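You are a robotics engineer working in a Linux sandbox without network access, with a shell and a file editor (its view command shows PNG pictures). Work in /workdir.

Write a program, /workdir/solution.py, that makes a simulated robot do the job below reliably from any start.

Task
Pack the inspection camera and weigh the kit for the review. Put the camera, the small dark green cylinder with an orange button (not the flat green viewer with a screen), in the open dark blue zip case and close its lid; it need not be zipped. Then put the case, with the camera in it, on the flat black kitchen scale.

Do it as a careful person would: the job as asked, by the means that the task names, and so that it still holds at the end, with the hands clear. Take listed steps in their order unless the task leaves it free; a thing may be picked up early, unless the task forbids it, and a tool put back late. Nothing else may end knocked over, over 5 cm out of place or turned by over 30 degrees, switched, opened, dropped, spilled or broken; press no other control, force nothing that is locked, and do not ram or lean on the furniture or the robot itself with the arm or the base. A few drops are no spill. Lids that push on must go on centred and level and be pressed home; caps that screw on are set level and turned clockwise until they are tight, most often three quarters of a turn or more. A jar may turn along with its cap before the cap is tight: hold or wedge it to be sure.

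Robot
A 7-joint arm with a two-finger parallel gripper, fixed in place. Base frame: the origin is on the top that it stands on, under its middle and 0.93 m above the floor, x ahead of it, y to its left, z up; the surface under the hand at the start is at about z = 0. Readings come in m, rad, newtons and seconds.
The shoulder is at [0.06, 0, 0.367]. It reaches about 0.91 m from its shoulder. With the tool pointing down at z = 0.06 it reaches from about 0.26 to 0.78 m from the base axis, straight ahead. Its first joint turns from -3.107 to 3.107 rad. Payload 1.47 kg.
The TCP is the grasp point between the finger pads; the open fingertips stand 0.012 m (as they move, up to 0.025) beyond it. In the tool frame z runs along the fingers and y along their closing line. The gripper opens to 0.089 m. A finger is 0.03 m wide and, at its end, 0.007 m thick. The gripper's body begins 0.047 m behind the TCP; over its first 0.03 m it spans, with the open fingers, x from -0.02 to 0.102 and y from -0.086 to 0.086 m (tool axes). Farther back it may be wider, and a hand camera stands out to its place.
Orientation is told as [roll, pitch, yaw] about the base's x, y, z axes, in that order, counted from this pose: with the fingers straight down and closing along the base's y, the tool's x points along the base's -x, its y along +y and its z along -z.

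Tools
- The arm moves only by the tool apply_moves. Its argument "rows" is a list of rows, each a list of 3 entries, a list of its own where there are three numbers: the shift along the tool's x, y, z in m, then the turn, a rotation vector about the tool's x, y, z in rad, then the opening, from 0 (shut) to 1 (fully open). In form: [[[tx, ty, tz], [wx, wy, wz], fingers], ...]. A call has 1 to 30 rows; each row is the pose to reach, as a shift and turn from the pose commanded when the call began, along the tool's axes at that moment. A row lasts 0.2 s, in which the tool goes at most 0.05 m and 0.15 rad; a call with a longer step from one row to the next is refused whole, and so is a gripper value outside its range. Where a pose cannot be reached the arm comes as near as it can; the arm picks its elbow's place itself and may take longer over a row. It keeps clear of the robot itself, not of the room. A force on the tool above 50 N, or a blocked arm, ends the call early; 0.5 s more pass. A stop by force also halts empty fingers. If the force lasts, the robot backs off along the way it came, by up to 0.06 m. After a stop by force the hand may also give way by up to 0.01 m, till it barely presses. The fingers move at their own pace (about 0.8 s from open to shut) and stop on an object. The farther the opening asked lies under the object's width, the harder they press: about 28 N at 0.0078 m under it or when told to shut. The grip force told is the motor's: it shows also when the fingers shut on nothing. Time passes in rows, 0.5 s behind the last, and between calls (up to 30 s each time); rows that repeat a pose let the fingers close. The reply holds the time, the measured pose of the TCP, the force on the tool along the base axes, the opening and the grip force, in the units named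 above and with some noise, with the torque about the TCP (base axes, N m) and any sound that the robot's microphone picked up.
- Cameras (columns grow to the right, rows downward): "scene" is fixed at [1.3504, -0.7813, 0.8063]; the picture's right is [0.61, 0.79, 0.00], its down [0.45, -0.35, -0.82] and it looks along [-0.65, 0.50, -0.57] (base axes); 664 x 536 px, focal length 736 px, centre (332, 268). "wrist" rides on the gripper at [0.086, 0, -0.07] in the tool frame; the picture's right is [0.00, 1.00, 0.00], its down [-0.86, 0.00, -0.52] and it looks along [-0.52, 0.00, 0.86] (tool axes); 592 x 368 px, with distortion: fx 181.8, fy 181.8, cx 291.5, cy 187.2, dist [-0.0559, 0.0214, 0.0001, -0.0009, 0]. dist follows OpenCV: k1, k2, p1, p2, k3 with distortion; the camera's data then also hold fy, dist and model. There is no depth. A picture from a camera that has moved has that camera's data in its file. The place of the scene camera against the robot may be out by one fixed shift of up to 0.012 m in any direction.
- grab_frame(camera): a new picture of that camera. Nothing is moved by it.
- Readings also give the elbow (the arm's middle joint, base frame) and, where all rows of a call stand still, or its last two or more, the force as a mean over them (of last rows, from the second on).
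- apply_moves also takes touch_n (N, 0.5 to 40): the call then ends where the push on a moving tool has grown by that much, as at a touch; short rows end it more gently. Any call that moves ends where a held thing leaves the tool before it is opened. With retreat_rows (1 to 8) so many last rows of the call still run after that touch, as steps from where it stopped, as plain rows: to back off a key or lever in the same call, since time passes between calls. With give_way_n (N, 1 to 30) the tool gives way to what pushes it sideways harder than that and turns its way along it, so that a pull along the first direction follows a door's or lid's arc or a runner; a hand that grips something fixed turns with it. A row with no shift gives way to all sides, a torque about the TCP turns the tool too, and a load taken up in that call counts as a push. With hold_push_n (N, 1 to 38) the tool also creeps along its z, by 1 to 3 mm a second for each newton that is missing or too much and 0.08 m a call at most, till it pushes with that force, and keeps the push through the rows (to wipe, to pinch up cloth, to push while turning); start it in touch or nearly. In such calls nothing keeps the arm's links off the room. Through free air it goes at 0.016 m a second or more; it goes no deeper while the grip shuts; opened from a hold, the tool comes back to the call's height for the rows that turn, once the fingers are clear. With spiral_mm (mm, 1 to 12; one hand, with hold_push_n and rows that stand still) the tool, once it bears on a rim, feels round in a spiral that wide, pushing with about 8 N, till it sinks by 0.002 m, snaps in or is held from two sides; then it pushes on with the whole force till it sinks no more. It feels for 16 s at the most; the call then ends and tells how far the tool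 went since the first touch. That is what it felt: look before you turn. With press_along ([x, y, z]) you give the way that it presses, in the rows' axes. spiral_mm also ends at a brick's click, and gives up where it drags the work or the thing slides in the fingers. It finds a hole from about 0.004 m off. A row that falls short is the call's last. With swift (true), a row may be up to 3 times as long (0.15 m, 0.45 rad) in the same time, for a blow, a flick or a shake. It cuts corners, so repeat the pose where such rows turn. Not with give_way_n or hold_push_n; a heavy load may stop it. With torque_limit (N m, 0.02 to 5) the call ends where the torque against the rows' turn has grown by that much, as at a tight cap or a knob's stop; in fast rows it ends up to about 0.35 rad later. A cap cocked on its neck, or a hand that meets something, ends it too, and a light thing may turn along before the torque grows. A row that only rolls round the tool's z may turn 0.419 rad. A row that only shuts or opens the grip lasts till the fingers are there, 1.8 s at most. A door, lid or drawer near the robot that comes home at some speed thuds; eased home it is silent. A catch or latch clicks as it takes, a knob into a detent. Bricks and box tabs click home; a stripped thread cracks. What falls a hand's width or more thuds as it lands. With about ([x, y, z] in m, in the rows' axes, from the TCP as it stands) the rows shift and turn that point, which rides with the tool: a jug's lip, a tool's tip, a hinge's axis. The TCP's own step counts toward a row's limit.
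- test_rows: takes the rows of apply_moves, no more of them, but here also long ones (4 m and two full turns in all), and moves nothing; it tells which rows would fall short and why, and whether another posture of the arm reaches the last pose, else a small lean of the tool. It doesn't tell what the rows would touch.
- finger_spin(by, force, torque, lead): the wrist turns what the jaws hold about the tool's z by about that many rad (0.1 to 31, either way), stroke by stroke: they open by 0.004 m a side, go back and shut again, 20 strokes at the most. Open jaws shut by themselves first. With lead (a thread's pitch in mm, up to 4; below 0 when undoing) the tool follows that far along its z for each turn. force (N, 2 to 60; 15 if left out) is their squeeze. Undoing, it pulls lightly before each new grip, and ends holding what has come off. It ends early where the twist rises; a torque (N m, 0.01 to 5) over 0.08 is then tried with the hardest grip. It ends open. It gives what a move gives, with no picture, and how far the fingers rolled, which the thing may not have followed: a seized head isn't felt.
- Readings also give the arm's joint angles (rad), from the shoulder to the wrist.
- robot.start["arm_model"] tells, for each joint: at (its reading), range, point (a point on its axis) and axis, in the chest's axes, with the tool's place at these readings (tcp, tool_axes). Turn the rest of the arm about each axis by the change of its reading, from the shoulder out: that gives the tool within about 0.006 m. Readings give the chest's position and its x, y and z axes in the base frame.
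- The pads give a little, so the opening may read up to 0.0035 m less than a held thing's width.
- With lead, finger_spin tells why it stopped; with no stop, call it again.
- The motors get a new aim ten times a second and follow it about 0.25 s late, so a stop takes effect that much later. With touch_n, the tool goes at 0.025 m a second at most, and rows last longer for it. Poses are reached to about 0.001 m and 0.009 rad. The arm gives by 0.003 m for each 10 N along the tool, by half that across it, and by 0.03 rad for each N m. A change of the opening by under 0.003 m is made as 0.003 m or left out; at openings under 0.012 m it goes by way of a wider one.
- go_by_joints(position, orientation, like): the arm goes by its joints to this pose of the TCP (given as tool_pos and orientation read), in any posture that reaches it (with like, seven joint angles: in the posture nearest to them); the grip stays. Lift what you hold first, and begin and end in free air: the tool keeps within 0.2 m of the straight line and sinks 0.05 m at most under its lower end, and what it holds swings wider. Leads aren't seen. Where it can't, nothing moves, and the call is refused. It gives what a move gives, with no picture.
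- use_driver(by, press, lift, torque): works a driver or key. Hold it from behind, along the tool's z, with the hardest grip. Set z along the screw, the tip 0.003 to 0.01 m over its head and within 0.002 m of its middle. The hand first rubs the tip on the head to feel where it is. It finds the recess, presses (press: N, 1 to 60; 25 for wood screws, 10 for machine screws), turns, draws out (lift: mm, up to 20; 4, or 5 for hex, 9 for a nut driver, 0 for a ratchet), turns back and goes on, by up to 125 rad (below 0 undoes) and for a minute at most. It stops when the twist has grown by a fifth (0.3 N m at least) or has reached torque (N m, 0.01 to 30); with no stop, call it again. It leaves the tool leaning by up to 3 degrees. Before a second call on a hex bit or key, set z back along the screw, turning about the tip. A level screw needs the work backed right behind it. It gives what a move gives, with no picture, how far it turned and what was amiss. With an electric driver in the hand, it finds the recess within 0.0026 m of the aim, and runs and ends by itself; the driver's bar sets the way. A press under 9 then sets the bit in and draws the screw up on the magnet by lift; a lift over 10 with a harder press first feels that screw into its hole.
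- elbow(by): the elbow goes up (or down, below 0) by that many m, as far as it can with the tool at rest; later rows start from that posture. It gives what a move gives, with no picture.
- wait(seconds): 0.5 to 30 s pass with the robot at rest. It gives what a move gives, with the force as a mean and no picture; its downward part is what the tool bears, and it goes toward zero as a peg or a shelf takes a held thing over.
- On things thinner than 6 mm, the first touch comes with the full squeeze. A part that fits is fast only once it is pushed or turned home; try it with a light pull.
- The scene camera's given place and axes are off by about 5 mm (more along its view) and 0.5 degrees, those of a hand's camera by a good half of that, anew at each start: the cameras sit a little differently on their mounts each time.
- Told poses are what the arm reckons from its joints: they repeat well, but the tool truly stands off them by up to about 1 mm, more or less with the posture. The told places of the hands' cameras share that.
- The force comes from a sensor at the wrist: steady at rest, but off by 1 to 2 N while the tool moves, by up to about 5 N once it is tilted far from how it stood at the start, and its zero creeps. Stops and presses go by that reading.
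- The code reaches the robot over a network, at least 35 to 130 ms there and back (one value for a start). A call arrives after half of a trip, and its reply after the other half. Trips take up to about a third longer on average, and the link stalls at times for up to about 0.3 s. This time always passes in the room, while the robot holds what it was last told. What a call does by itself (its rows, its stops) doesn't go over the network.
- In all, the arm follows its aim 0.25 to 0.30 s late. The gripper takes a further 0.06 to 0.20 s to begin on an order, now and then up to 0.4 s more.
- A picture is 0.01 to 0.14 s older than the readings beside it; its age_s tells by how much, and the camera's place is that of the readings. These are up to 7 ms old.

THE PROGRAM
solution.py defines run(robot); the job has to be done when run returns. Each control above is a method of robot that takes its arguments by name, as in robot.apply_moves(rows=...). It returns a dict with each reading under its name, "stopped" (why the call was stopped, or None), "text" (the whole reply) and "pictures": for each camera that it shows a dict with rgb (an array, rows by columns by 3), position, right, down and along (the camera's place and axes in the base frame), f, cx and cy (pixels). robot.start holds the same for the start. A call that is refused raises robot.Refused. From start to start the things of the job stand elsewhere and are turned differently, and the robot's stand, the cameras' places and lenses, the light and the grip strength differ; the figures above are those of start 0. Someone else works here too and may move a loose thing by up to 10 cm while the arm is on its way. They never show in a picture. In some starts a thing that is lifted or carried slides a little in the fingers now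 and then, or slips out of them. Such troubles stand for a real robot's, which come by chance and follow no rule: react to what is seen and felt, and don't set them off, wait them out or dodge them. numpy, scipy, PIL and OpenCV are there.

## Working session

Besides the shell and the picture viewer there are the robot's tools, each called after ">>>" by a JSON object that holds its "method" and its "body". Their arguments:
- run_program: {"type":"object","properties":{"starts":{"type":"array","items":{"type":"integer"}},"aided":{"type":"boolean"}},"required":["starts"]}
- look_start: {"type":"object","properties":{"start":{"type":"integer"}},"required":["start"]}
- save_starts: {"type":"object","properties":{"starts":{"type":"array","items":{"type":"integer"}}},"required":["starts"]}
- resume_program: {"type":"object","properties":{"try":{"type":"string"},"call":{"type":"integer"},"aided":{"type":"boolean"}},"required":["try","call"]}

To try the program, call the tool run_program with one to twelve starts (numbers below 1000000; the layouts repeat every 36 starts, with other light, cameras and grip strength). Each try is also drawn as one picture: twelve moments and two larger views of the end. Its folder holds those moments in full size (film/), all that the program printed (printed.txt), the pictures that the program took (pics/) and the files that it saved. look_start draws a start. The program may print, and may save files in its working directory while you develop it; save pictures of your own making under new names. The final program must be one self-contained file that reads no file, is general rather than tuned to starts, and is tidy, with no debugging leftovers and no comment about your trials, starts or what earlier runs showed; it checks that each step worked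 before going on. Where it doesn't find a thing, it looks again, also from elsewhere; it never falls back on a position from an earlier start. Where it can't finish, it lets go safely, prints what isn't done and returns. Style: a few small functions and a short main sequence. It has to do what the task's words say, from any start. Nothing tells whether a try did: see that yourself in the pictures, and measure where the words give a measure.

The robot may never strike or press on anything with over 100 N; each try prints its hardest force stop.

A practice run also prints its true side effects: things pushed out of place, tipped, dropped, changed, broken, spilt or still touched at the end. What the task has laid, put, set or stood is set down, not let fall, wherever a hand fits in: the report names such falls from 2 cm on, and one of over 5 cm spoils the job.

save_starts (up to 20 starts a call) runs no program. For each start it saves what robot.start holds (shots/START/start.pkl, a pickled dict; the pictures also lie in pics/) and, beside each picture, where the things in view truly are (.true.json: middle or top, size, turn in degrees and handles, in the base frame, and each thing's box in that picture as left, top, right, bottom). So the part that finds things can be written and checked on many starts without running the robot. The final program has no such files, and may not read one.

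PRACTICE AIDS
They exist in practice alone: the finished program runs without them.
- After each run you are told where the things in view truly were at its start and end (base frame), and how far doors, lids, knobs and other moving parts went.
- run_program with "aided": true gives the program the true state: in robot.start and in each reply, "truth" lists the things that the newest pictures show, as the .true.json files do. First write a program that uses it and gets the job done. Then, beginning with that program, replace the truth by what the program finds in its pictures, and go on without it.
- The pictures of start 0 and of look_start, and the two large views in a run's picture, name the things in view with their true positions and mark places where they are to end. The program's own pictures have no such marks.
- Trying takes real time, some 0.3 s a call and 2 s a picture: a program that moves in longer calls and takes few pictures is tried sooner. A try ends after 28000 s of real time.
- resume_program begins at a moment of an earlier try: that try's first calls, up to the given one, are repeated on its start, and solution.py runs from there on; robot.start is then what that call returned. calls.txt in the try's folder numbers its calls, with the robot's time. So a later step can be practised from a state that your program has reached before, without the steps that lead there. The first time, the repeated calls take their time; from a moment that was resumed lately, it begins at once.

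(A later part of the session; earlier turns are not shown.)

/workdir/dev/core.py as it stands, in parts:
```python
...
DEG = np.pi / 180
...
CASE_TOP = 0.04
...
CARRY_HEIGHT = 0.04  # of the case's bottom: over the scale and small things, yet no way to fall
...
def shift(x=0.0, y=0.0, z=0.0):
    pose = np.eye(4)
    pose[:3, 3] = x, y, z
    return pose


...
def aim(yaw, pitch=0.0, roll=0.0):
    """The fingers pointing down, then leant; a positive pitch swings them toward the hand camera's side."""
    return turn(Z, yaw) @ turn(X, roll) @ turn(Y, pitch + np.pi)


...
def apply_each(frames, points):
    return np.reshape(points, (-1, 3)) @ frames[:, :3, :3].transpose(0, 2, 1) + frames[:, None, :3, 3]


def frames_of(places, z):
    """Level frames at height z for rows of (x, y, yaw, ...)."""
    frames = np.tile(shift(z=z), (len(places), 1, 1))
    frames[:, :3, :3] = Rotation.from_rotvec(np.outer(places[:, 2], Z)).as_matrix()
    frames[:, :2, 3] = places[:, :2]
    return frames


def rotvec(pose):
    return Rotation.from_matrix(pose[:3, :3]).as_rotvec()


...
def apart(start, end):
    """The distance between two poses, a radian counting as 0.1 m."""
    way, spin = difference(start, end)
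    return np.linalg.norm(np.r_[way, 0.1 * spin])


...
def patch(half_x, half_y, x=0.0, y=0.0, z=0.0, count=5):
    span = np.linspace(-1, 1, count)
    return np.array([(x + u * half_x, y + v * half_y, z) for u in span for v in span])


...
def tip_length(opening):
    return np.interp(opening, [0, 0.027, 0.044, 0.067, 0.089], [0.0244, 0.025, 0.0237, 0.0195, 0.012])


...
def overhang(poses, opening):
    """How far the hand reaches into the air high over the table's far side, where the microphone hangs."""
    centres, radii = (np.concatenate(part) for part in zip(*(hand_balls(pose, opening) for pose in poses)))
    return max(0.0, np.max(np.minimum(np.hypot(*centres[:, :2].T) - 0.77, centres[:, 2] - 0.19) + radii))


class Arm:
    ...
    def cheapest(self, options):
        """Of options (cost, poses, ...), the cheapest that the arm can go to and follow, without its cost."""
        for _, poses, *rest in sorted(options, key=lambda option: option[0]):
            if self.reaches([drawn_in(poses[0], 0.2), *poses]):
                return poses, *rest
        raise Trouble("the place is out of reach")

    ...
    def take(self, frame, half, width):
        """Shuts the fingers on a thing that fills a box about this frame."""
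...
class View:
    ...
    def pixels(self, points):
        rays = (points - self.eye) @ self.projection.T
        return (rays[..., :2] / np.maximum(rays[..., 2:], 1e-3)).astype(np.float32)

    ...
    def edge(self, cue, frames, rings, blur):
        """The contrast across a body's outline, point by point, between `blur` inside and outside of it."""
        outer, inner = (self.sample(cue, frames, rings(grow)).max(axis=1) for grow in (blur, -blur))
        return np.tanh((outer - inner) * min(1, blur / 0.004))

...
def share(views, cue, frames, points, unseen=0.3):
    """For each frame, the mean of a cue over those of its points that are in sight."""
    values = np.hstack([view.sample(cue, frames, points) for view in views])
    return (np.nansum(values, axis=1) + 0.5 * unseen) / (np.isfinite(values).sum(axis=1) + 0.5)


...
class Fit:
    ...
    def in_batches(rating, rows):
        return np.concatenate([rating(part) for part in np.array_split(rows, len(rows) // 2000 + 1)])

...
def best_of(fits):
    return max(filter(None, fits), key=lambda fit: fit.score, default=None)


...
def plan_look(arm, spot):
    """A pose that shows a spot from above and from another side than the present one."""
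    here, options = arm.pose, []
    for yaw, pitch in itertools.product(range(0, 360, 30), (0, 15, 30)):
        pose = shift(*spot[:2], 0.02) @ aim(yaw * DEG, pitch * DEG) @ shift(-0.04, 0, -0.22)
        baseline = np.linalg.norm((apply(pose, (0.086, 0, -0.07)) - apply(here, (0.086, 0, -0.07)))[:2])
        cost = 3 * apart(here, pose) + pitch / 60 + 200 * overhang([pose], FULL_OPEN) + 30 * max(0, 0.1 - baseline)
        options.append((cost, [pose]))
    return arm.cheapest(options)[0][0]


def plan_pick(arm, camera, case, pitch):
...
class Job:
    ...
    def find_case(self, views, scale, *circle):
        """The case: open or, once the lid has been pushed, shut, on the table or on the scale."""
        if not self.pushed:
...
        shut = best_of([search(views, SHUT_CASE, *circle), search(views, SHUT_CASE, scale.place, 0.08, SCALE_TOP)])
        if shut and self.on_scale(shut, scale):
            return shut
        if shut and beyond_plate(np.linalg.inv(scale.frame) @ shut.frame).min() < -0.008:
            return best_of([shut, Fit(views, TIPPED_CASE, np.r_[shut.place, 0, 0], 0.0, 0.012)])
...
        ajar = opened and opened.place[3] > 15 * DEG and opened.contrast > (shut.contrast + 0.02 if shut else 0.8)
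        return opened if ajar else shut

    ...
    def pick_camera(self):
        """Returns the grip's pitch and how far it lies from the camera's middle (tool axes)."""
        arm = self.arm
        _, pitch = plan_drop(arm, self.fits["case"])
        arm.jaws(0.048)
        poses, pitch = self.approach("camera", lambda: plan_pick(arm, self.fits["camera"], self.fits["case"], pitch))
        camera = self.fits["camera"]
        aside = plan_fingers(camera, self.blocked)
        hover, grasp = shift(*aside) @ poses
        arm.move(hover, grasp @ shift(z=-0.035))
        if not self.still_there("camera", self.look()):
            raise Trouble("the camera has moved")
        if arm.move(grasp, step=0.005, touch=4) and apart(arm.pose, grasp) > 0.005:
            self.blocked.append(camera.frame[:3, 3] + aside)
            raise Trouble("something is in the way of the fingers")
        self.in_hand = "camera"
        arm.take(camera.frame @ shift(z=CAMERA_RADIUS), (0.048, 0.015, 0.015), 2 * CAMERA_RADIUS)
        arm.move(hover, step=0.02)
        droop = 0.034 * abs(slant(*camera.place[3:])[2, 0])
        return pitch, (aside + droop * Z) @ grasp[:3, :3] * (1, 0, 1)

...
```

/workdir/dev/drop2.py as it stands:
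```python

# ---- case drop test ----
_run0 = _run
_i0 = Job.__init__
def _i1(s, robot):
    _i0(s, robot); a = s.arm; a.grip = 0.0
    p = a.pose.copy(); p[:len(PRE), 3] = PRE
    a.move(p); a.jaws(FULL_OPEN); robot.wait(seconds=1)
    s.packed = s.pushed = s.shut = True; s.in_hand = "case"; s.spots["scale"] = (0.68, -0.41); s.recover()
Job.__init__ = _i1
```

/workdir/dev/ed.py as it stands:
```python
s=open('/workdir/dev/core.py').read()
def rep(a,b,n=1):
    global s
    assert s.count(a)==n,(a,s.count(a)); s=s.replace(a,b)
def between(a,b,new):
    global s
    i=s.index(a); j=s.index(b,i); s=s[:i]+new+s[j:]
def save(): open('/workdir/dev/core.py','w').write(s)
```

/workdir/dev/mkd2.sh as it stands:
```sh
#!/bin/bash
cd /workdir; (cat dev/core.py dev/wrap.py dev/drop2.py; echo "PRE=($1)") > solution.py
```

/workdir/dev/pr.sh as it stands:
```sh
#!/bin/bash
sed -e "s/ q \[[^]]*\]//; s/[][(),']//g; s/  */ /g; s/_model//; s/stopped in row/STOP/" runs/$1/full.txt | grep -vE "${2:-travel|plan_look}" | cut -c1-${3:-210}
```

>>> {"method": "resume_program", "body": {"try": "025_start112", "call": 74, "aided": true}}

```text
start 112: the program ran to its end; ended at 197 s after 52 calls; force stops 0; side effects: none; picture: runs/029_start112/film.png
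truly, at the start (base frame, m): inspection camera middle [0.395, 0.058, 0.013], turned -37.0 degrees; zip case middle [0.77, -0.068, 0.01], turned -40.0 degrees; zip case lid middle [0.713, -0.021, 0.052], turned to 115.0 degrees (shut 0.0, open 178.0); kitchen scale middle [0.684, -0.413, 0.009], turned -162.0 degrees; viewer power button middle [0.335, -0.041, 0.019], slid to -0.0 (shut 0.0, open 0.002); viewer still button middle [0.315, -0.061, 0.019], slid to -0.0 (shut 0.0, open 0.002); camera viewer middle [0.29, -0.014, 0.009], turned -50.0 degrees; hook tip middle [0.262, 0.17, 0.03], turned -76.0 degrees; telescopic stick middle [0.588, 0.181, 0.01], turned 147.0 degrees; stick tip section middle [0.565, 0.215, 0.01], slid to 0.0 (shut 0.0, open 0.218); magnet tip middle [0.219, 0.191, 0.027], turned -72.0 degrees; wrist cord middle [0.625, 0.017, 0.002]; cradle lead middle [0.483, -0.146, 0.003]; steel parts dish middle [0.173, 0.081, 0.014], turned -45.0 degrees; lid pocket cord middle [0.687, -0.059, 0.054]; lid pocket cord middle [0.695, -0.049, 0.054]
truly, at the end (base frame, m): zip case middle [0.694, -0.432, 0.028], turned -72.0 degrees; zip case lid middle [0.694, -0.432, 0.051], turned to 0.0 degrees (shut 0.0, open 178.0); kitchen scale middle [0.684, -0.413, 0.009], turned -162.0 degrees; power bank middle [0.527, -0.272, 0.011], turned 135.0 degrees; kitchen scale tare button middle [0.617, -0.363, 0.019], slid to -0.0 (shut 0.0, open 0.002); cradle plug middle [0.474, -0.219, 0.011], turned 135.0 degrees; white charging lead middle [0.564, -0.451, 0.002]; quick start card middle [0.516, -0.474, 0.0], turned -45.0 degrees; small white plug middle [0.517, -0.486, 0.004], turned -117.0 degrees; charging cradle middle [0.58, -0.177, 0.014],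 turned -45.0 degrees; big white plug middle [0.53, -0.495, 0.004], turned -130.0 degrees; case zip middle [0.657, -0.495, 0.036], slid to 0.0 (shut 0.104, open 0.0); cradle lead middle [0.483, -0.146, 0.003]; camera box dust flap middle [0.845, -0.34, 0.092], turned to 88.8 degrees (shut 0.0, open 140.0); camera box inner flap middle [0.826, -0.327, 0.047], turned to 93.0 degrees (shut 0.0, open 150.0); camera box end flap middle [0.843, -0.365, 0.048], turned to 90.0 degrees (shut 0.0, open 160.0)
truly, parts that move: zip case lid turns from 0 (shut) to 178 (open) degrees: 115 at the start, -0 to 115 on the way, 0 at the end; viewer power button slides from 0 (shut) to 2 (open) mm: -0 at the start, -0 to -0 on the way, -0 at the end; viewer still button slides from 0 (shut) to 2 (open) mm: -0 at the start, -0 to -0 on the way, -0 at the end; stick tip section slides from 0 (shut) to 218 (open) mm: 0 at the start, 0 to 0 on the way, 0 at the end; case zip slides from 104 (shut) to 0 (open) mm: 0 at the start, 0 to 0 on the way, 0 at the end; kitchen scale tare button slides from 0 (shut) to 2 (open) mm: -0 at the start, -0 to -0 on the way, -0 at the end; camera box inner flap turns from 0 (shut) to 150 (open) degrees: 93 at the start, 93 to 93 on the way, 93 at the end; camera box dust flap turns from 0 (shut) to 140 (open) degrees: 88.8 at the start, 88.8 to 88.8 on the way, 88.8 at the end
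The camera is in the shut case, and the case is on the scale.
```

```bash
cd /workdir; bash dev/pr.sh 029_start112 'look_at/travel|plan_look|SAG|weigh/move|approach/travel|SEARCH scale|NOTE scale|PIC [12] survey' 170 | sed -n '8,20p'; bash dev/mkd2.sh 0.688,-0.272
```

```text
 PIC 0 survey/look_at p case 0.691 -0.341 0.029 -63.0 se lid 0.691 -0.34 0.053 0.8 scale 0.684 -0.413 0.009 -162.0
 SEARCH shut_case None | next shut_case 0.7045 -0.3283 115.3 z0.0 c=0.58 col=0.98 seen=3.00 0.5s
 SEARCH shut_case shut_case 0.6907 -0.3378 116.4 z0.018 c=0.86 col=0.96 seen=3.00 | next shut_case 0.6785 -0.3797 28. z0.018 c=0.39 col=0.53 seen=3.00 0.3s
 FIT tipped_case 0.6922 -0.3457 117.2 6.3 23.5 z0.0 c=0.82 col=1.00 seen=3.00
 NOTE shut_case 0.6907 -0.3378 116.4 z0.018 c=0.86 col=0.96 seen=3.00
 PLAN plan_grip cost 9.86 best 7.02 tilt 40 0.692 -0.431 108
 PIC 3 weigh/approach p case 0.691 -0.341 0.029 -63.0 se lid 0.691 -0.34 0.053 0.8 scale 0.684 -0.413 0.009 -162.0
 FIT shut_case 0.6895 -0.3388 116.6 z0.018 c=0.89 col=0.95 seen=0.98
 NOTE shut_case 0.6895 -0.3388 116.6 z0.018 c=0.89 col=0.95 seen=0.98
 PLAN plan_carry cost 0.13 best 0.13 tilt 40 101
154.4 weigh/grip_case/move 0.6535 -0.3562 0.079 0. 0.7 -2.68 F -0.1 -0.1 0.1 open 0.0888 
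157.6 weigh/grip_case/move 0.6813 -0.3426 0.04 -0. 0.7 -2.68 F -0.3 0.2 0.0 open 0.0888 
159.3 weigh/grip_case/take/jaws 0.6811 -0.343 0.0402 -0. 0.7 -2.68 F -0.4 0.0 0.4 open 0.0832 
```

>>> {"method": "resume_program", "body": {"try": "025_start112", "call": 74, "aided": true}}

```text
start 112: the program ran to its end; ended at 252 s after 84 calls; force stops 0; side effects: none; picture: runs/030_start112/film.png
truly, at the start (base frame, m): inspection camera middle [0.395, 0.058, 0.013], turned -37.0 degrees; zip case middle [0.77, -0.068, 0.01], turned -40.0 degrees; zip case lid middle [0.713, -0.021, 0.052], turned to 115.0 degrees (shut 0.0, open 178.0); kitchen scale middle [0.684, -0.413, 0.009], turned -162.0 degrees; viewer power button middle [0.335, -0.041, 0.019], slid to -0.0 (shut 0.0, open 0.002); viewer still button middle [0.315, -0.061, 0.019], slid to -0.0 (shut 0.0, open 0.002); camera viewer middle [0.29, -0.014, 0.009], turned -50.0 degrees; hook tip middle [0.262, 0.17, 0.03], turned -76.0 degrees; telescopic stick middle [0.588, 0.181, 0.01], turned 147.0 degrees; stick tip section middle [0.565, 0.215, 0.01], slid to 0.0 (shut 0.0, open 0.218); magnet tip middle [0.219, 0.191, 0.027], turned -72.0 degrees; wrist cord middle [0.625, 0.017, 0.002]; cradle lead middle [0.483, -0.146, 0.003]; steel parts dish middle [0.173, 0.081, 0.014], turned -45.0 degrees; lid pocket cord middle [0.687, -0.059, 0.054]; lid pocket cord middle [0.695, -0.049, 0.054]
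truly, at the end (base frame, m): zip case middle [0.688, -0.412, 0.028], turned -73.0 degrees; zip case lid middle [0.688, -0.412, 0.051], turned to 0.0 degrees (shut 0.0, open 178.0); kitchen scale middle [0.684, -0.413, 0.009], turned -162.0 degrees; power bank middle [0.527, -0.272, 0.011], turned 135.0 degrees; kitchen scale tare button middle [0.617, -0.363, 0.019], slid to -0.0 (shut 0.0, open 0.002); cradle plug middle [0.474, -0.219, 0.011], turned 135.0 degrees; white charging lead middle [0.564, -0.451, 0.002]; charging cradle middle [0.58, -0.177, 0.014], turned -45.0 degrees; case zip middle [0.651, -0.475, 0.036], slid to 0.0 (shut 0.104, open 0.0); quick start card middle [0.516, -0.474, 0.0], turned -45.0 degrees; small white plug middle [0.517, -0.486, 0.004], turned -117.0 degrees; big white plug middle [0.53, -0.495, 0.004], turned -130.0 degrees; cradle lead middle [0.483, -0.146, 0.003]; camera box dust flap middle [0.845, -0.34, 0.092], turned to 88.8 degrees (shut 0.0, open 140.0); camera box inner flap middle [0.826, -0.327, 0.047], turned to 93.0 degrees (shut 0.0, open 150.0); camera box end flap middle [0.843, -0.365, 0.048], turned to 90.0 degrees (shut 0.0, open 160.0)
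truly, parts that move: zip case lid turns from 0 (shut) to 178 (open) degrees: 115 at the start, -0 to 115 on the way, 0 at the end; viewer power button slides from 0 (shut) to 2 (open) mm: -0 at the start, -0 to -0 on the way, -0 at the end; viewer still button slides from 0 (shut) to 2 (open) mm: -0 at the start, -0 to -0 on the way, -0 at the end; stick tip section slides from 0 (shut) to 218 (open) mm: 0 at the start, 0 to 0 on the way, 0 at the end; case zip slides from 104 (shut) to 0 (open) mm: 0 at the start, 0 to 0 on the way, 0 at the end; kitchen scale tare button slides from 0 (shut) to 2 (open) mm: -0 at the start, -0 to -0 on the way, -0 at the end; camera box inner flap turns from 0 (shut) to 150 (open) degrees: 93 at the start, 93 to 93 on the way, 93 at the end; camera box dust flap turns from 0 (shut) to 140 (open) degrees: 88.8 at the start, 88.8 to 88.8 on the way, 88.8 at the end
Trouble: the fingers do not go round the case.
The camera is in the shut case, and the case is on the scale.
```

```bash
cd /workdir; bash dev/pr.sh 030_start112 'look_at/travel|plan_look|SAG|weigh/move|approach/travel|SEARCH scale|NOTE scale|PIC [1256] survey' 170 | sed -n '8,45p'
```

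```text
 PIC 0 survey/look_at p case 0.689 -0.268 0.019 -60.0 se lid 0.687 -0.264 0.042 0.0 scale 0.684 -0.413 0.009 -162.0
 SEARCH shut_case shut_case 0.69 -0.2644 118.1 z0.0 c=0.88 col=0.97 seen=3.00 | next shut_case 0.2659 0.0202 80.6 z0.0 c=0.66 col=0.82 seen=0.17 0.5s
 SEARCH shut_case None | next 0.0s
 SEARCH open_case open_case 0.6872 -0.2637 119.1 3.2 z0.0 c=0.94 col=0.97 seen=1.59 | next open_case 0.2913 -0.0075 223.1 61.8 z0.0 c=0.83 col=0.63 seen=0.21 5.1s
 NOTE shut_case 0.69 -0.2644 118.1 z0.0 c=0.88 col=0.97 seen=3.00
 PLAN plan_grip cost 4.09 best 2.55 tilt 30 0.685 -0.412 108
 PIC 3 weigh/approach p case 0.689 -0.268 0.019 -60.0 se lid 0.687 -0.264 0.042 0.0 scale 0.684 -0.413 0.009 -162.0
 FIT shut_case 0.6868 -0.2659 118.8 z0.0 c=0.83 col=0.95 seen=1.00
 NOTE shut_case 0.6868 -0.2659 118.8 z0.0 c=0.83 col=0.95 seen=1.00
 PLAN plan_carry cost 0.06 best 0.06 tilt 30 1001
160.0 weigh/grip_case/move 0.6597 -0.2803 0.0641 0. 0.52 -2.64 F 0.2 0.3 0.6 open 0.0888 
162.8 weigh/grip_case/move 0.6748 -0.2726 0.0355 0. 0.52 -2.64 F 0.1 0.2 1.5 open 0.0888 STOP 11: TOUCH; the commanded pose now lies on the rows lin 
163.8 weigh/grip_case/move 0.6598 -0.2837 0.0631 -0. 0.53 -2.64 F 0.2 -0.4 0.1 open 0.0888 
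165.6 weigh/grip_case/move 0.6667 -0.2805 0.0508 -0. 0.53 -2.64 F -0.2 0.1 -0.3 open 0.0888 STOP 6: TOUCH; the commanded pose now lies on the rows line 
166.3 weigh/grip_case/move 0.6572 -0.2786 0.0635 -0. 0.53 -2.64 F 0.0 -0.2 -0.1 open 0.0888 
169.1 weigh/grip_case/move 0.6729 -0.2703 0.0358 0. 0.52 -2.64 F 0.0 0.4 1.5 open 0.0888 STOP 11: TOUCH; the commanded pose now lies on the rows lin 
Trouble: the fingers do not go round the case.
169.9 recover/back_off/let_go/jaws 0.6727 -0.2708 0.0358 0. 0.52 -2.64 F 0.0 0.6 1.2 open 0.0888 
171.7 recover/back_off/let_go/move 0.6545 -0.2808 0.0705 0. 0.52 -2.64 F -0.3 -0.2 0.0 open 0.0888 
172.7 recover/back_off/let_go/move 0.6419 -0.2871 0.0962 0. 0.52 -2.64 F -0.2 -0.3 0.1 open 0.0888 
173.5 survey/look_at/jaws 0.6418 -0.2871 0.0959 0. 0.52 -2.64 F -0.2 -0.2 -0.1 open 0.0888 
 PIC 4 survey/look_at p case 0.688 -0.265 0.011 -66.0 se lid 0.688 -0.264 0.035 0.0 scale 0.684 -0.413 0.009 -162.0
 SEARCH shut_case shut_case 0.6883 -0.263 113.7 z0.0 c=0.94 col=0.96 seen=2.98 | next shut_case 0.6736 -0.3042 26.3 z0.0 c=0.51 col=0.54 seen=2.98 0.4s
 SEARCH shut_case None | next 0.0s
 SEARCH open_case open_case 0.6881 -0.2641 293.3 2.7 z0.0 c=0.91 col=0.97 seen=1.56 | next open_case 0.7128 -0.2834 334.3 49.8 z0.0 c=0.40 col=0.76 seen=1.38 4.3s
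 NOTE shut_case 0.6883 -0.263 113.7 z0.0 c=0.94 col=0.96 seen=2.98
 PLAN plan_grip cost 4.05 best 2.56 tilt 30 0.685 -0.412 108
 PIC 7 weigh/approach p case 0.688 -0.265 0.011 -66.0 se lid 0.688 -0.264 0.035 0.0 scale 0.684 -0.413 0.009 -162.0
 FIT shut_case 0.6875 -0.2632 114.1 z0.0 c=0.89 col=0.95 seen=1.00
 NOTE shut_case 0.6875 -0.2632 114.1 z0.0 c=0.89 col=0.95 seen=1.00
 PLAN plan_carry cost 0.06 best 0.06 tilt 30 1001
201.7 weigh/grip_case/move 0.659 -0.2763 0.0639 -0. 0.53 -2.72 F -0.2 -0.2 -0.1 open 0.0888 
204.5 weigh/grip_case/move 0.6749 -0.2695 0.0357 0. 0.52 -2.72 F -0.3 -0.1 0.9 open 0.0888 STOP 11: TOUCH; the commanded pose now lies on the rows lin 
206.1 weigh/grip_case/move 0.6586 -0.2784 0.0637 -0. 0.52 -2.73 F 0.0 0.0 -0.3 open 0.0888 
208.8 weigh/grip_case/move 0.6751 -0.271 0.0359 0. 0.52 -2.72 F 0.1 0.5 1.2 open 0.0888 STOP 11: TOUCH; the commanded pose now lies on the rows lin 
209.7 weigh/grip_case/move 0.6572 -0.2745 0.0645 0. 0.53 -2.72 F 0.4 -0.3 0.1 open 0.0888 
213.2 weigh/grip_case/move 0.6794 -0.2627 0.0233 0. 0.52 -2.71 F 0.3 -0.2 -0.1 open 0.0888 STOP 13: TOUCH; the commanded pose now lies on the rows lin 
214.9 weigh/grip_case/take/jaws 0.6788 -0.2642 0.0252 0. 0.52 -2.73 F -1.4 -0.4 4.0 open 0.084 
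```

```bash
cd /workdir/dev; python3 - <<'E'
from ed import *
rep('.min() < -0.008:\n            return best_of([shut, Fit','.min() < 0.005:\n            return best_of([shut, Fit')
rep('"""The case: open or, once the lid has been pushed, shut, on the table or on the scale."""','"""The case: open or, once the lid has been pushed, shut; on the table, on the scale or tipped on its edge."""')
save()
E
python3 -m pyflakes core.py 2>&1 | head; awk 'length>120 {print FILENAME": "FNR": "length": "$0}' core.py | cut -c1-170; python3 - <<'E'
import ast,re
s=open('/workdir/dev/core.py').read(); t=ast.parse(s)
names=[n.name for n in ast.walk(t) if isinstance(n,(ast.FunctionDef,ast.ClassDef))]+[x.id for n in t.body if isinstance(n,ast.Assign) for g in n.targets for x in ast.walk(g) if isinstance(x,ast.Name)]
print([n for n in names if len(re.findall(r'\b'+n+r'\b',s))<2])
print(sorted(((n.end_lineno-n.lineno+1,n.name) for n in ast.walk(t) if isinstance(n,ast.FunctionDef)),reverse=True)[:10], len(s.split('\n')))
E
```

```text
python3.13: No module named pyflakes
core.py: 236: 128:             self.now = self.robot.apply_moves(rows=[[s[:3, 3].tolist(), rotvec(s).tolist(), self.grip] for s in steps], **stops)
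core.py: 300: 127:             self.now = self.robot.go_by_joints(position=end[:3, 3].tolist(), orientation=angles.tolist(), like=joints.tolist())
core.py: 323: 126:         maps = cv2.initUndistortRectifyMap(lens, np.array(picture["dist"], float), None, lens, rgb.shape[1::-1], cv2.CV_32FC1)
core.py: 363: 127:         values = cv2.remap(self.cues[cue], self.pixels(apply_each(frames, points)), None, cv2.INTER_LINEAR, borderValue=np.nan)
core.py: 424: 129:     lid = first.pixels(apply_each(np.array([case @ shift(*slide) for slide in slides]), patch(0.01, 0.03, z=CASE_TOP, count=45)))
core.py: 427: 121:         values = cv2.remap(np.log((red + 0.05) / (cv2.GaussianBlur(red, (0, 0), 3) + 0.05)), lid, None, cv2.INTER_LINEAR)
core.py: 566: 122:     spots = spots[in_batches(lambda part: share(views, kind.cue, frames_of(part, z), probe, unseen=0), spots) > kind.fill]
core.py: 612: 124:     """How far to shift the grip so that the fingers come down on bare table, and off the buttons if these face sideways."""
core.py: 675: 127:     places = np.array(list(itertools.product(np.arange(-3, 4) * 0.007, np.arange(-2, 4) * 0.007, np.arange(0, 360, 15) * DEG)))
core.py: 679: 123:     plate = plate[(np.abs(plate[:, 0]) > 0.033) | (np.abs(plate[:, 1]) < 0.05)]  # without the display and the maker's name
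core.py: 687: 122:     best = [k for yaw in np.unique(places[:, 2]) for k in sorted(np.flatnonzero(places[:, 2] == yaw), key=costs.item)[:4]]
core.py: 702: 121:             options.append((cost + extra + 0.5 * spin, poses + [shift(z=CARRY_HEIGHT) @ goal @ grip, goal @ grip], goal))
core.py: 707: 123:     """For each frame of the case: the shares of the table under it that hold clutter, anything but wood, and the scale."""
core.py: 737: 131:         pose = case.frame @ shift(z=CASE_TOP + 0.015 * np.sin(pitch * DEG)) @ aim(yaw * DEG, pitch * DEG) @ shift(z=-tip_length(0))
core.py: 738: 122:         options.append((pitch / 15 + 5 * apart(arm.pose, pose) + 200 * overhang([pose], 0), [shift(z=0.02) @ pose, pose]))
core.py: 924: 121:                 return arm.take(self.fits["case"].frame @ shift(z=CASE_TOP / 2), (0.044, 0.075, 0.021), 2 * CASE_HALF[0])
core.py: 928: 124:         """Carries the case leg by leg, watching it: if only the lid were left in the fingers, the tray would swing open."""
core.py: 989: 129:     steps = {"the camera is not in the case": job.packed, "the lid is not shut": job.shut, "the case is not on the scale": False}
['run']
[(28, '__init__'), (22, 'search'), (21, 'weigh'), (21, 'survey'), (20, 'pick_camera'), (20, 'move'), (19, 'travel'), (18, 'inverse'), (16, 'spots_on_scale'), (15, 'plan_push')] 991
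```

```bash
cd /workdir/dev; cp core.py core_v5.py; python3 - <<'E'
from ed import *
rep('''            self.now = self.robot.apply_moves(rows=[[s[:3, 3].tolist(), rotvec(s).tolist(), self.grip] for s in steps], **stops)
''','''            rows = [[pose[:3, 3].tolist(), rotvec(pose).tolist(), self.grip] for pose in steps]
            self.now = self.robot.apply_moves(rows=rows, **stops)
''')
rep('''go_by_joints(position=end[:3, 3].tolist(), orientation=angles.tolist(), like=joints.tolist())''','''go_by_joints(position=end[:3, 3].tolist(), orientation=angles.tolist(),
                                               like=joints.tolist())''')
rep('''        maps = cv2.initUndistortRectifyMap(lens, np.array(picture["dist"], float), None, lens, rgb.shape[1::-1], cv2.CV_32FC1)
''','''        distortion = np.array(picture["dist"], float)
        maps = cv2.initUndistortRectifyMap(lens, distortion, None, lens, rgb.shape[1::-1], cv2.CV_32FC1)
''')
rep('''        values = cv2.remap(self.cues[cue], self.pixels(apply_each(frames, points)), None, cv2.INTER_LINEAR, borderValue=np.nan)
''','''        pixels = self.pixels(apply_each(frames, points))
        values = cv2.remap(self.cues[cue], pixels, None, cv2.INTER_LINEAR, borderValue=np.nan)
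''')
rep('''    lid = first.pixels(apply_each(np.array([case @ shift(*slide) for slide in slides]), patch(0.01, 0.03, z=CASE_TOP, count=45)))
''','''    frames = np.array([case @ shift(*slide) for slide in slides])
    lid = first.pixels(apply_each(frames, patch(0.01, 0.03, z=CASE_TOP, count=45)))
''')
rep('''        values = cv2.remap(np.log((red + 0.05) / (cv2.GaussianBlur(red, (0, 0), 3) + 0.05)), lid, None, cv2.INTER_LINEAR)
''','''        detail = np.log((red + 0.05) / (cv2.GaussianBlur(red, (0, 0), 3) + 0.05))
        values = cv2.remap(detail, lid, None, cv2.INTER_LINEAR)
''')
rep('''    spots = spots[in_batches(lambda part: share(views, kind.cue, frames_of(part, z), probe, unseen=0), spots) > kind.fill]
''','''    fills = in_batches(lambda part: share(views, kind.cue, frames_of(part, z), probe, unseen=0), spots)
    spots = spots[fills > kind.fill]
''')
rep('so that the fingers come down on bare table, and off the buttons if these face sideways.','so that the fingers meet bare table, and miss the buttons if these face sideways.')
rep('''    places = np.array(list(itertools.product(np.arange(-3, 4) * 0.007, np.arange(-2, 4) * 0.007, np.arange(0, 360, 15) * DEG)))
''','''    yaws = np.arange(0, 360, 15) * DEG
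    places = np.array(list(itertools.product(np.arange(-3, 4) * 0.007, np.arange(-2, 4) * 0.007, yaws)))
''')
rep('for yaw in np.unique(places[:, 2]) for k','for yaw in yaws for k')
rep("# without the display and the maker's name","# without display and lettering")
rep('''            options.append((cost + extra + 0.5 * spin, poses + [shift(z=CARRY_HEIGHT) @ goal @ grip, goal @ grip], goal))
''','''            placing = [shift(z=CARRY_HEIGHT) @ goal @ grip, goal @ grip]
            options.append((cost + extra + 0.5 * spin, poses + placing, goal))
''')
rep('the shares of the table under it that hold clutter, anything but wood, and the scale.','the shares of its footprint that hold clutter, anything but wood, and the scale.')
between('''        pose = case.frame @ shift(z=CASE_TOP + 0.015''','''    return arm.cheapest(options)[0]

''','''        top = case.frame @ shift(z=CASE_TOP + 0.015 * np.sin(pitch * DEG))
        pose = top @ aim(yaw * DEG, pitch * DEG) @ shift(z=-tip_length(0))
        cost = pitch / 15 + 5 * apart(arm.pose, pose) + 200 * overhang([pose], 0)
        options.append((cost, [shift(z=0.02) @ pose, pose]))
''')
rep('''        arm = self.arm
        for side in (0, 0.003, -0.003):''','''        arm, middle = self.arm, self.fits["case"].frame @ shift(z=CASE_TOP / 2)
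        for side in (0, 0.003, -0.003):''')
rep('arm.take(self.fits["case"].frame @ shift(z=CASE_TOP / 2), (0.044','arm.take(middle, (0.044')
rep('watching it: if only the lid were left in the fingers, the tray would swing open.','watching it: with only the lid in the fingers, the tray would swing open.')
rep('''job.shut, "the case is not on the scale": False}''','''job.shut,
             "the case is not on the scale": False}''')
save()
E
awk 'length>120 {print FILENAME": "FNR": "length}' core.py; sed -n '735,800p' core.py; cd ..; cp dev/core.py solution.py; python3 -c "import solution"; rm -rf __pycache__
```

```text
        rests = [frame @ grip if taken < 0.012 else None for frame, taken in zip(frames, clutter + plate)]
        rests[0], rests[-1] = case.frame @ grip, goal @ grip
        cost = np.mean(20 * clutter + covered) + abs(bow - 0.04)
        options.append((cost, list(shift(z=CARRY_HEIGHT) @ frames @ grip), rests))
    return arm.cheapest(options)


def plan_press(arm, case):
    """The shut fingers over the middle of the lid, and on it."""
    options = []
    for yaw, pitch in itertools.product(range(0, 360, 30), (0, 15, 30)):
        top = case.frame @ shift(z=CASE_TOP + 0.015 * np.sin(pitch * DEG))
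        pose = top @ aim(yaw * DEG, pitch * DEG) @ shift(z=-tip_length(0))
        cost = pitch / 15 + 5 * apart(arm.pose, pose) + 200 * overhang([pose], 0)
        options.append((cost, [shift(z=0.02) @ pose, pose]))
    return arm.cheapest(options)[0]


# The job

class Job:
    def __init__(self, robot):
        self.robot, self.arm, self.mount = robot, Arm(robot), None
        self.fits = {}  # the newest fit of each thing, by its name
        self.spots = dict(zip(("camera", "scale", "case"), FIRST_LOOKS))  # where to look for them first
        self.blocked = []  # spots where the fingers met something beside the camera
        self.in_hand = None  # the name of the thing that was last taken up
        self.packed = self.pushed = self.shut = self.weighed = False

    def snap(self):
        picture = self.robot.grab_frame(camera="wrist")["pictures"]["wrist"]
        return picture, self.arm.pose, self.arm.now["opening"], self.arm.held

    def look(self):
        return [View(*self.snap(), self.mount)]

    def look_at(self, spots):
        self.arm.jaws(FULL_OPEN)
        shots = []
        for spot in spots:
            self.arm.travel(plan_look(self.arm, spot))
            shots.append(self.snap())
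        if self.mount is None:
            self.mount = mount_error([View(*shot) for shot in shots])
        return [View(*shot, self.mount) for shot in shots]

    def note(self, fit):
        """Keeps a fit; a thing that looks the same from both ends keeps the heading that it had."""
        old = self.fits.get(fit.kind.name)
        if old and fit.kind.symmetric:
            fit.place[2] += np.pi * np.round((old.place[2] - fit.place[2]) / np.pi)
        self.fits[fit.kind.name], self.spots[fit.kind.name] = fit, fit.place[:2]
        return fit

    def find_case(self, views, scale, *circle):
        """The case: open or, once the lid has been pushed, shut; on the table, on the scale or tipped on its edge."""
        if not self.pushed:
            return search(views, OPEN_CASE, *circle, angles=[(LID_OPEN,)])
        shut = best_of([search(views, SHUT_CASE, *circle), search(views, SHUT_CASE, scale.place, 0.08, SCALE_TOP)])
        if shut and self.on_scale(shut, scale):
            return shut
        if shut and beyond_plate(np.linalg.inv(scale.frame) @ shut.frame).min() < 0.005:
            return best_of([shut, Fit(views, TIPPED_CASE, np.r_[shut.place, 0, 0], 0.0, 0.012)])
        opened = search(views, OPEN_CASE, *circle, angles=[(LID_OPEN,), (LID_OPEN / 2,)])
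        ajar = opened and opened.place[3] > 15 * DEG and opened.contrast > (shut.contrast + 0.02 if shut else 0.8)
        return opened if ajar else shut
```

>>> {"method": "run_program", "body": {"starts": [216,219,222,225,228,231,234,237,240,243,246,249]}}

```text
start 216: the program ran to its end; ended at 166 s after 102 calls; force stops 0; side effects: none; picture: runs/031_start216/film.png
truly, at the start (base frame, m): inspection camera middle [0.395, 0.058, 0.013], turned -37.0 degrees; zip case middle [0.77, -0.068, 0.01], turned -40.0 degrees; zip case lid middle [0.713, -0.021, 0.052], turned to 115.0 degrees (shut 0.0, open 178.0); kitchen scale middle [0.649, -0.428, 0.009], turned 28.0 degrees; stick tip section middle [0.565, 0.215, 0.01], slid to 0.0 (shut 0.0, open 0.218); camera power button middle [0.382, 0.068, 0.026], slid to -0.0 (shut 0.0, open 0.002); clear packing tray middle [0.297, 0.315, 0.007], turned -28.0 degrees; camera light button middle [0.395, 0.058, 0.026], slid to -0.0 (shut 0.0, open 0.002); telescopic stick middle [0.588, 0.181, 0.01], turned 147.0 degrees; long carton middle [0.287, 0.381, 0.015], turned 151.0 degrees; hook tip middle [0.262, 0.17, 0.03], turned -76.0 degrees; magnet tip middle [0.219, 0.191, 0.027], turned -72.0 degrees; mirror tip middle [0.198, 0.233, 0.022], turned -67.0 degrees; viewer power button middle [0.335, -0.041, 0.019], slid to -0.0 (shut 0.0, open 0.002); camera viewer middle [0.29, -0.014, 0.009], turned -50.0 degrees; wrist cord middle [0.625, 0.017, 0.002]
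truly, at the end (base frame, m): zip case middle [0.648, -0.421, 0.028], turned 164.0 degrees; zip case lid middle [0.648, -0.421, 0.051], turned to 0.0 degrees (shut 0.0, open 178.0); kitchen scale middle [0.649, -0.428, 0.009], turned 28.0 degrees; case zip middle [0.617, -0.355, 0.036], slid to 0.0 (shut 0.104, open 0.0); power bank middle [0.527, -0.272, 0.011], turned 135.0 degrees; white charging lead middle [0.565, -0.456, 0.015]; cradle plug middle [0.474, -0.219, 0.011], turned 135.0 degrees; quick start card middle [0.516, -0.474, 0.0], turned -45.0 degrees; small white plug middle [0.517, -0.486, 0.004], turned -5.0 degrees; big white plug middle [0.53, -0.495, 0.004], turned -45.0 degrees; charging cradle middle [0.58, -0.177, 0.014], turned -45.0 degrees; cradle lead middle [0.483, -0.146, 0.003]; kitchen scale tare button middle [0.724, -0.465, 0.019], slid to -0.0 (shut 0.0, open 0.002); camera box dust flap middle [0.845, -0.34, 0.092], turned to 88.8 degrees (shut 0.0, open 140.0); camera box inner flap middle [0.826, -0.327, 0.047], turned to 93.0 degrees (shut 0.0, open 150.0); camera box end flap middle [0.843, -0.365, 0.048], turned to 90.0 degrees (shut 0.0, open 160.0)
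truly, parts that move: zip case lid turns from 0 (shut) to 178 (open) degrees: 115 at the start, -0 to 115 on the way, 0 at the end; stick tip section slides from 0 (shut) to 218 (open) mm: 0 at the start, 0 to 0 on the way, 0 at the end; camera power button slides from 0 (shut) to 2 (open) mm: -0 at the start, -0 to -0 on the way, -0 at the end; camera light button slides from 0 (shut) to 2 (open) mm: -0 at the start, -0 to -0 on the way, -0 at the end; viewer power button slides from 0 (shut) to 2 (open) mm: -0 at the start, -0 to -0 on the way, -0 at the end; viewer still button slides from 0 (shut) to 2 (open) mm: -0 at the start, -0 to -0 on the way, -0 at the end; case zip slides from 104 (shut) to 0 (open) mm: 0 at the start, 0 to 0 on the way, 0 at the end; camera box dust flap turns from 0 (shut) to 140 (open) degrees: 88.8 at the start, 88.8 to 88.8 on the way, 88.8 at the end
The camera is in the shut case, and the case is on the scale.

start 219: the program ran to its end; ended at 150 s after 100 calls; force stops 0; side effects: none; picture: runs/031_start219/film.png
truly, at the start (base frame, m): inspection camera middle [0.36, 0.093, 0.013], turned -37.0 degrees; zip case middle [0.734, -0.033, 0.01], turned -40.0 degrees; zip case lid middle [0.678, 0.014, 0.052], turned to 115.0 degrees (shut 0.0, open 178.0); kitchen scale middle [0.639, -0.357, 0.009], turned 142.0 degrees; camera light button middle [0.36, 0.093, 0.026], slid to -0.0 (shut 0.0, open 0.002); camera power button middle [0.346, 0.104, 0.026], slid to -0.0 (shut 0.0, open 0.002); viewer power button middle [0.3, -0.006, 0.019], slid to -0.0 (shut 0.0, open 0.002); cradle lead middle [0.448, -0.11, 0.003]; lid pocket cord middle [0.652, -0.024, 0.054]; lid pocket cord middle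 [0.66, -0.014, 0.054]; viewer still button middle [0.279, -0.026, 0.019], slid to -0.0 (shut 0.0, open 0.002); lid pocket cord middle [0.668, -0.004, 0.054]; wrist cord middle [0.59, 0.052, 0.002]; lid pocket cord middle [0.678, 0.008, 0.054]; charging cradle middle [0.544, -0.141, 0.014], turned -45.0 degrees; cradle plug middle [0.438, -0.183, 0.011], turned 135.0 degrees
truly, at the end (base frame, m): zip case middle [0.639, -0.358, 0.028], turned -113.0 degrees; zip case lid middle [0.639, -0.358, 0.051], turned to 0.0 degrees (shut 0.0, open 178.0); kitchen scale middle [0.639, -0.357, 0.009], turned 142.0 degrees; case zip middle [0.57, -0.381, 0.036], slid to -0.0 (shut 0.104, open 0.0); power bank middle [0.492, -0.237, 0.011], turned 135.0 degrees; kitchen scale tare button middle [0.642, -0.273, 0.019], slid to -0.0 (shut 0.0, open 0.002); white charging lead middle [0.531, -0.419, 0.003]; quick start card middle [0.481, -0.438, 0.0], turned -45.0 degrees; cradle plug middle [0.438, -0.183, 0.011], turned 135.0 degrees; small white plug middle [0.481, -0.451, 0.004], turned 157.0 degrees; big white plug middle [0.494, -0.459, 0.004], turned -134.0 degrees; charging cradle middle [0.544, -0.141, 0.014], turned -45.0 degrees; camera box dust flap middle [0.81, -0.304, 0.092], turned to 88.8 degrees (shut 0.0, open 140.0); camera box inner flap middle [0.79, -0.291, 0.047], turned to 93.0 degrees (shut 0.0, open 150.0); cradle lead middle [0.448, -0.11, 0.003]; camera box end flap middle [0.807, -0.329, 0.048], turned to 90.0 degrees (shut 0.0, open 160.0)
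truly, parts that move: zip case lid turns from 0 (shut) to 178 (open) degrees: 115 at the start, -0 to 115 on the way, 0 at the end; camera light button slides from 0 (shut) to 2 (open) mm: -0 at the start, -0 to -0 on the way, -0 at the end; camera power button slides from 0 (shut) to 2 (open) mm: -0 at the start, -0 to -0 on the way, -0 at the end; viewer power button slides from 0 (shut) to 2 (open) mm: -0 at the start, -0 to -0 on the way, -0 at the end; viewer still button slides from 0 (shut) to 2 (open) mm: -0 at the start, -0 to -0 on the way, -0 at the end; stick tip section slides from 0 (shut) to 218 (open) mm: 0 at the start, 0 to 0 on the way, 0 at the end; stick first section slides from 0 (shut) to 218 (open) mm: 0 at the start, 0 to 0 on the way, 0 at the end; stick second section slides from 0 (shut) to 218 (open) mm: 0 at the start, 0 to 0 on the way, 0 at the end
The camera is in the shut case, and the case is on the scale.

start 222: the program ran to its end; ended at 160 s after 96 calls; force stops 0; side effects: none; picture: runs/031_start222/film.png
truly, at the start (base frame, m): inspection camera middle [0.36, 0.093, 0.013], turned -37.0 degrees; zip case middle [0.669, -0.029, 0.01], turned -140.0 degrees; zip case lid middle [0.725, 0.019, 0.052], turned to 115.0 degrees (shut 0.0, open 178.0); kitchen scale middle [0.648, -0.343, 0.009], turned 129.0 degrees; cradle lead middle [0.448, -0.11, 0.003]; charging cradle middle [0.544, -0.141, 0.014], turned -45.0 degrees; cradle plug middle [0.438, -0.183, 0.011], turned 135.0 degrees; case zip middle [0.596, -0.018, 0.018], slid to 0.0 (shut 0.104, open 0.0); viewer power button middle [0.3, -0.006, 0.019], slid to -0.0 (shut 0.0, open 0.002); camera light button middle [0.36, 0.093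, 0.026], slid to -0.0 (shut 0.0, open 0.002); viewer still button middle [0.279, -0.026, 0.019], slid to -0.0 (shut 0.0, open 0.002); camera power button middle [0.346, 0.104, 0.026], slid to -0.0 (shut 0.0, open 0.002); power bank middle [0.492, -0.237, 0.011], turned 135.0 degrees; wrist cord middle [0.59, 0.052, 0.002]; lid pocket cord middle [0.692, 0.051, 0.054]; lid pocket cord middle [0.7, 0.041, 0.054]
truly, at the end (base frame, m): zip case middle [0.64, -0.346, 0.028], turned -110.0 degrees; zip case lid middle [0.64, -0.346, 0.051], turned to 0.0 degrees (shut 0.0, open 178.0); kitchen scale middle [0.648, -0.343, 0.009], turned 129.0 degrees; case zip middle [0.572, -0.373, 0.036], slid to 0.0 (shut 0.104, open 0.0); power bank middle [0.492, -0.237, 0.011], turned 135.0 degrees; kitchen scale tare button middle [0.671, -0.262, 0.019], slid to -0.0 (shut 0.0, open 0.002); white charging lead middle [0.531, -0.417, 0.002]; cradle plug middle [0.438, -0.183, 0.011], turned 135.0 degrees; charging cradle middle [0.544, -0.141, 0.014], turned -45.0 degrees; quick start card middle [0.481, -0.438, 0.0], turned -45.0 degrees; small white plug middle [0.481, -0.451, 0.004], turned -139.0 degrees; big white plug middle [0.494, -0.459, 0.004], turned -140.0 degrees; camera box dust flap middle [0.81, -0.304, 0.092], turned to 88.8 degrees (shut 0.0, open 140.0); camera box inner flap middle [0.79, -0.291, 0.047], turned to 93.0 degrees (shut 0.0, open 150.0); cradle lead middle [0.448, -0.11, 0.003]; camera box end flap middle [0.807, -0.329, 0.048], turned to 90.0 degrees (shut 0.0, open 160.0)
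truly, parts that move: zip case lid turns from 0 (shut) to 178 (open) degrees: 115 at the start, -0 to 115.1 on the way, 0 at the end; case zip slides from 104 (shut) to 0 (open) mm: 0 at the start, 0 to 0 on the way, 0 at the end; viewer power button slides from 0 (shut) to 2 (open) mm: -0 at the start, -0 to -0 on the way, -0 at the end; camera light button slides from 0 (shut) to 2 (open) mm: -0 at the start, -0 to -0 on the way, -0 at the end; viewer still button slides from 0 (shut) to 2 (open) mm: -0 at the start, -0 to -0 on the way, -0 at the end; camera power button slides from 0 (shut) to 2 (open) mm: -0 at the start, -0 to -0 on the way, -0 at the end; stick tip section slides from 0 (shut) to 218 (open) mm: 0 at the start, 0 to 0 on the way, 0 at the end; stick first section slides from 0 (shut) to 218 (open) mm: 0 at the start, 0 to 0 on the way, 0 at the end
The camera is in the shut case, and the case is on the scale.

start 225: the program ran to its end; ended at 175 s after 100 calls; force stops 0; side effects: none; picture: runs/031_start225/film.png
truly, at the start (base frame, m): inspection camera middle [0.395, 0.058, 0.013], turned -37.0 degrees; zip case middle [0.77, -0.068, 0.01], turned -40.0 degrees; zip case lid middle [0.713, -0.021, 0.052], turned to 115.0 degrees (shut 0.0, open 178.0); kitchen scale middle [0.714, -0.438, 0.009], turned -136.0 degrees; telescopic stick middle [0.589, 0.181, 0.01], turned 147.0 degrees; stick first section middle [0.583, 0.188, 0.01], slid to 0.0 (shut 0.0, open 0.218); stick second section middle [0.581, 0.191, 0.01], slid to 0.0 (shut 0.0, open 0.218); camera light button middle [0.395, 0.058, 0.026], slid to -0.0 (shut 0.0, open 0.002); stick tip section middle [0.565, 0.215, 0.01], slid to 0.0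 (shut 0.0, open 0.218); camera power button middle [0.382, 0.068, 0.026], slid to -0.0 (shut 0.0, open 0.002); wrist cord middle [0.625, 0.017, 0.002]; lid pocket cord middle [0.704, -0.04, 0.054]; viewer power button middle [0.335, -0.041, 0.019], slid to -0.0 (shut 0.0, open 0.002); viewer still button middle [0.315, -0.062, 0.019], slid to -0.0 (shut 0.0, open 0.002); camera viewer middle [0.29, -0.014, 0.009], turned -50.0 degrees; cradle lead middle [0.483, -0.146, 0.003]
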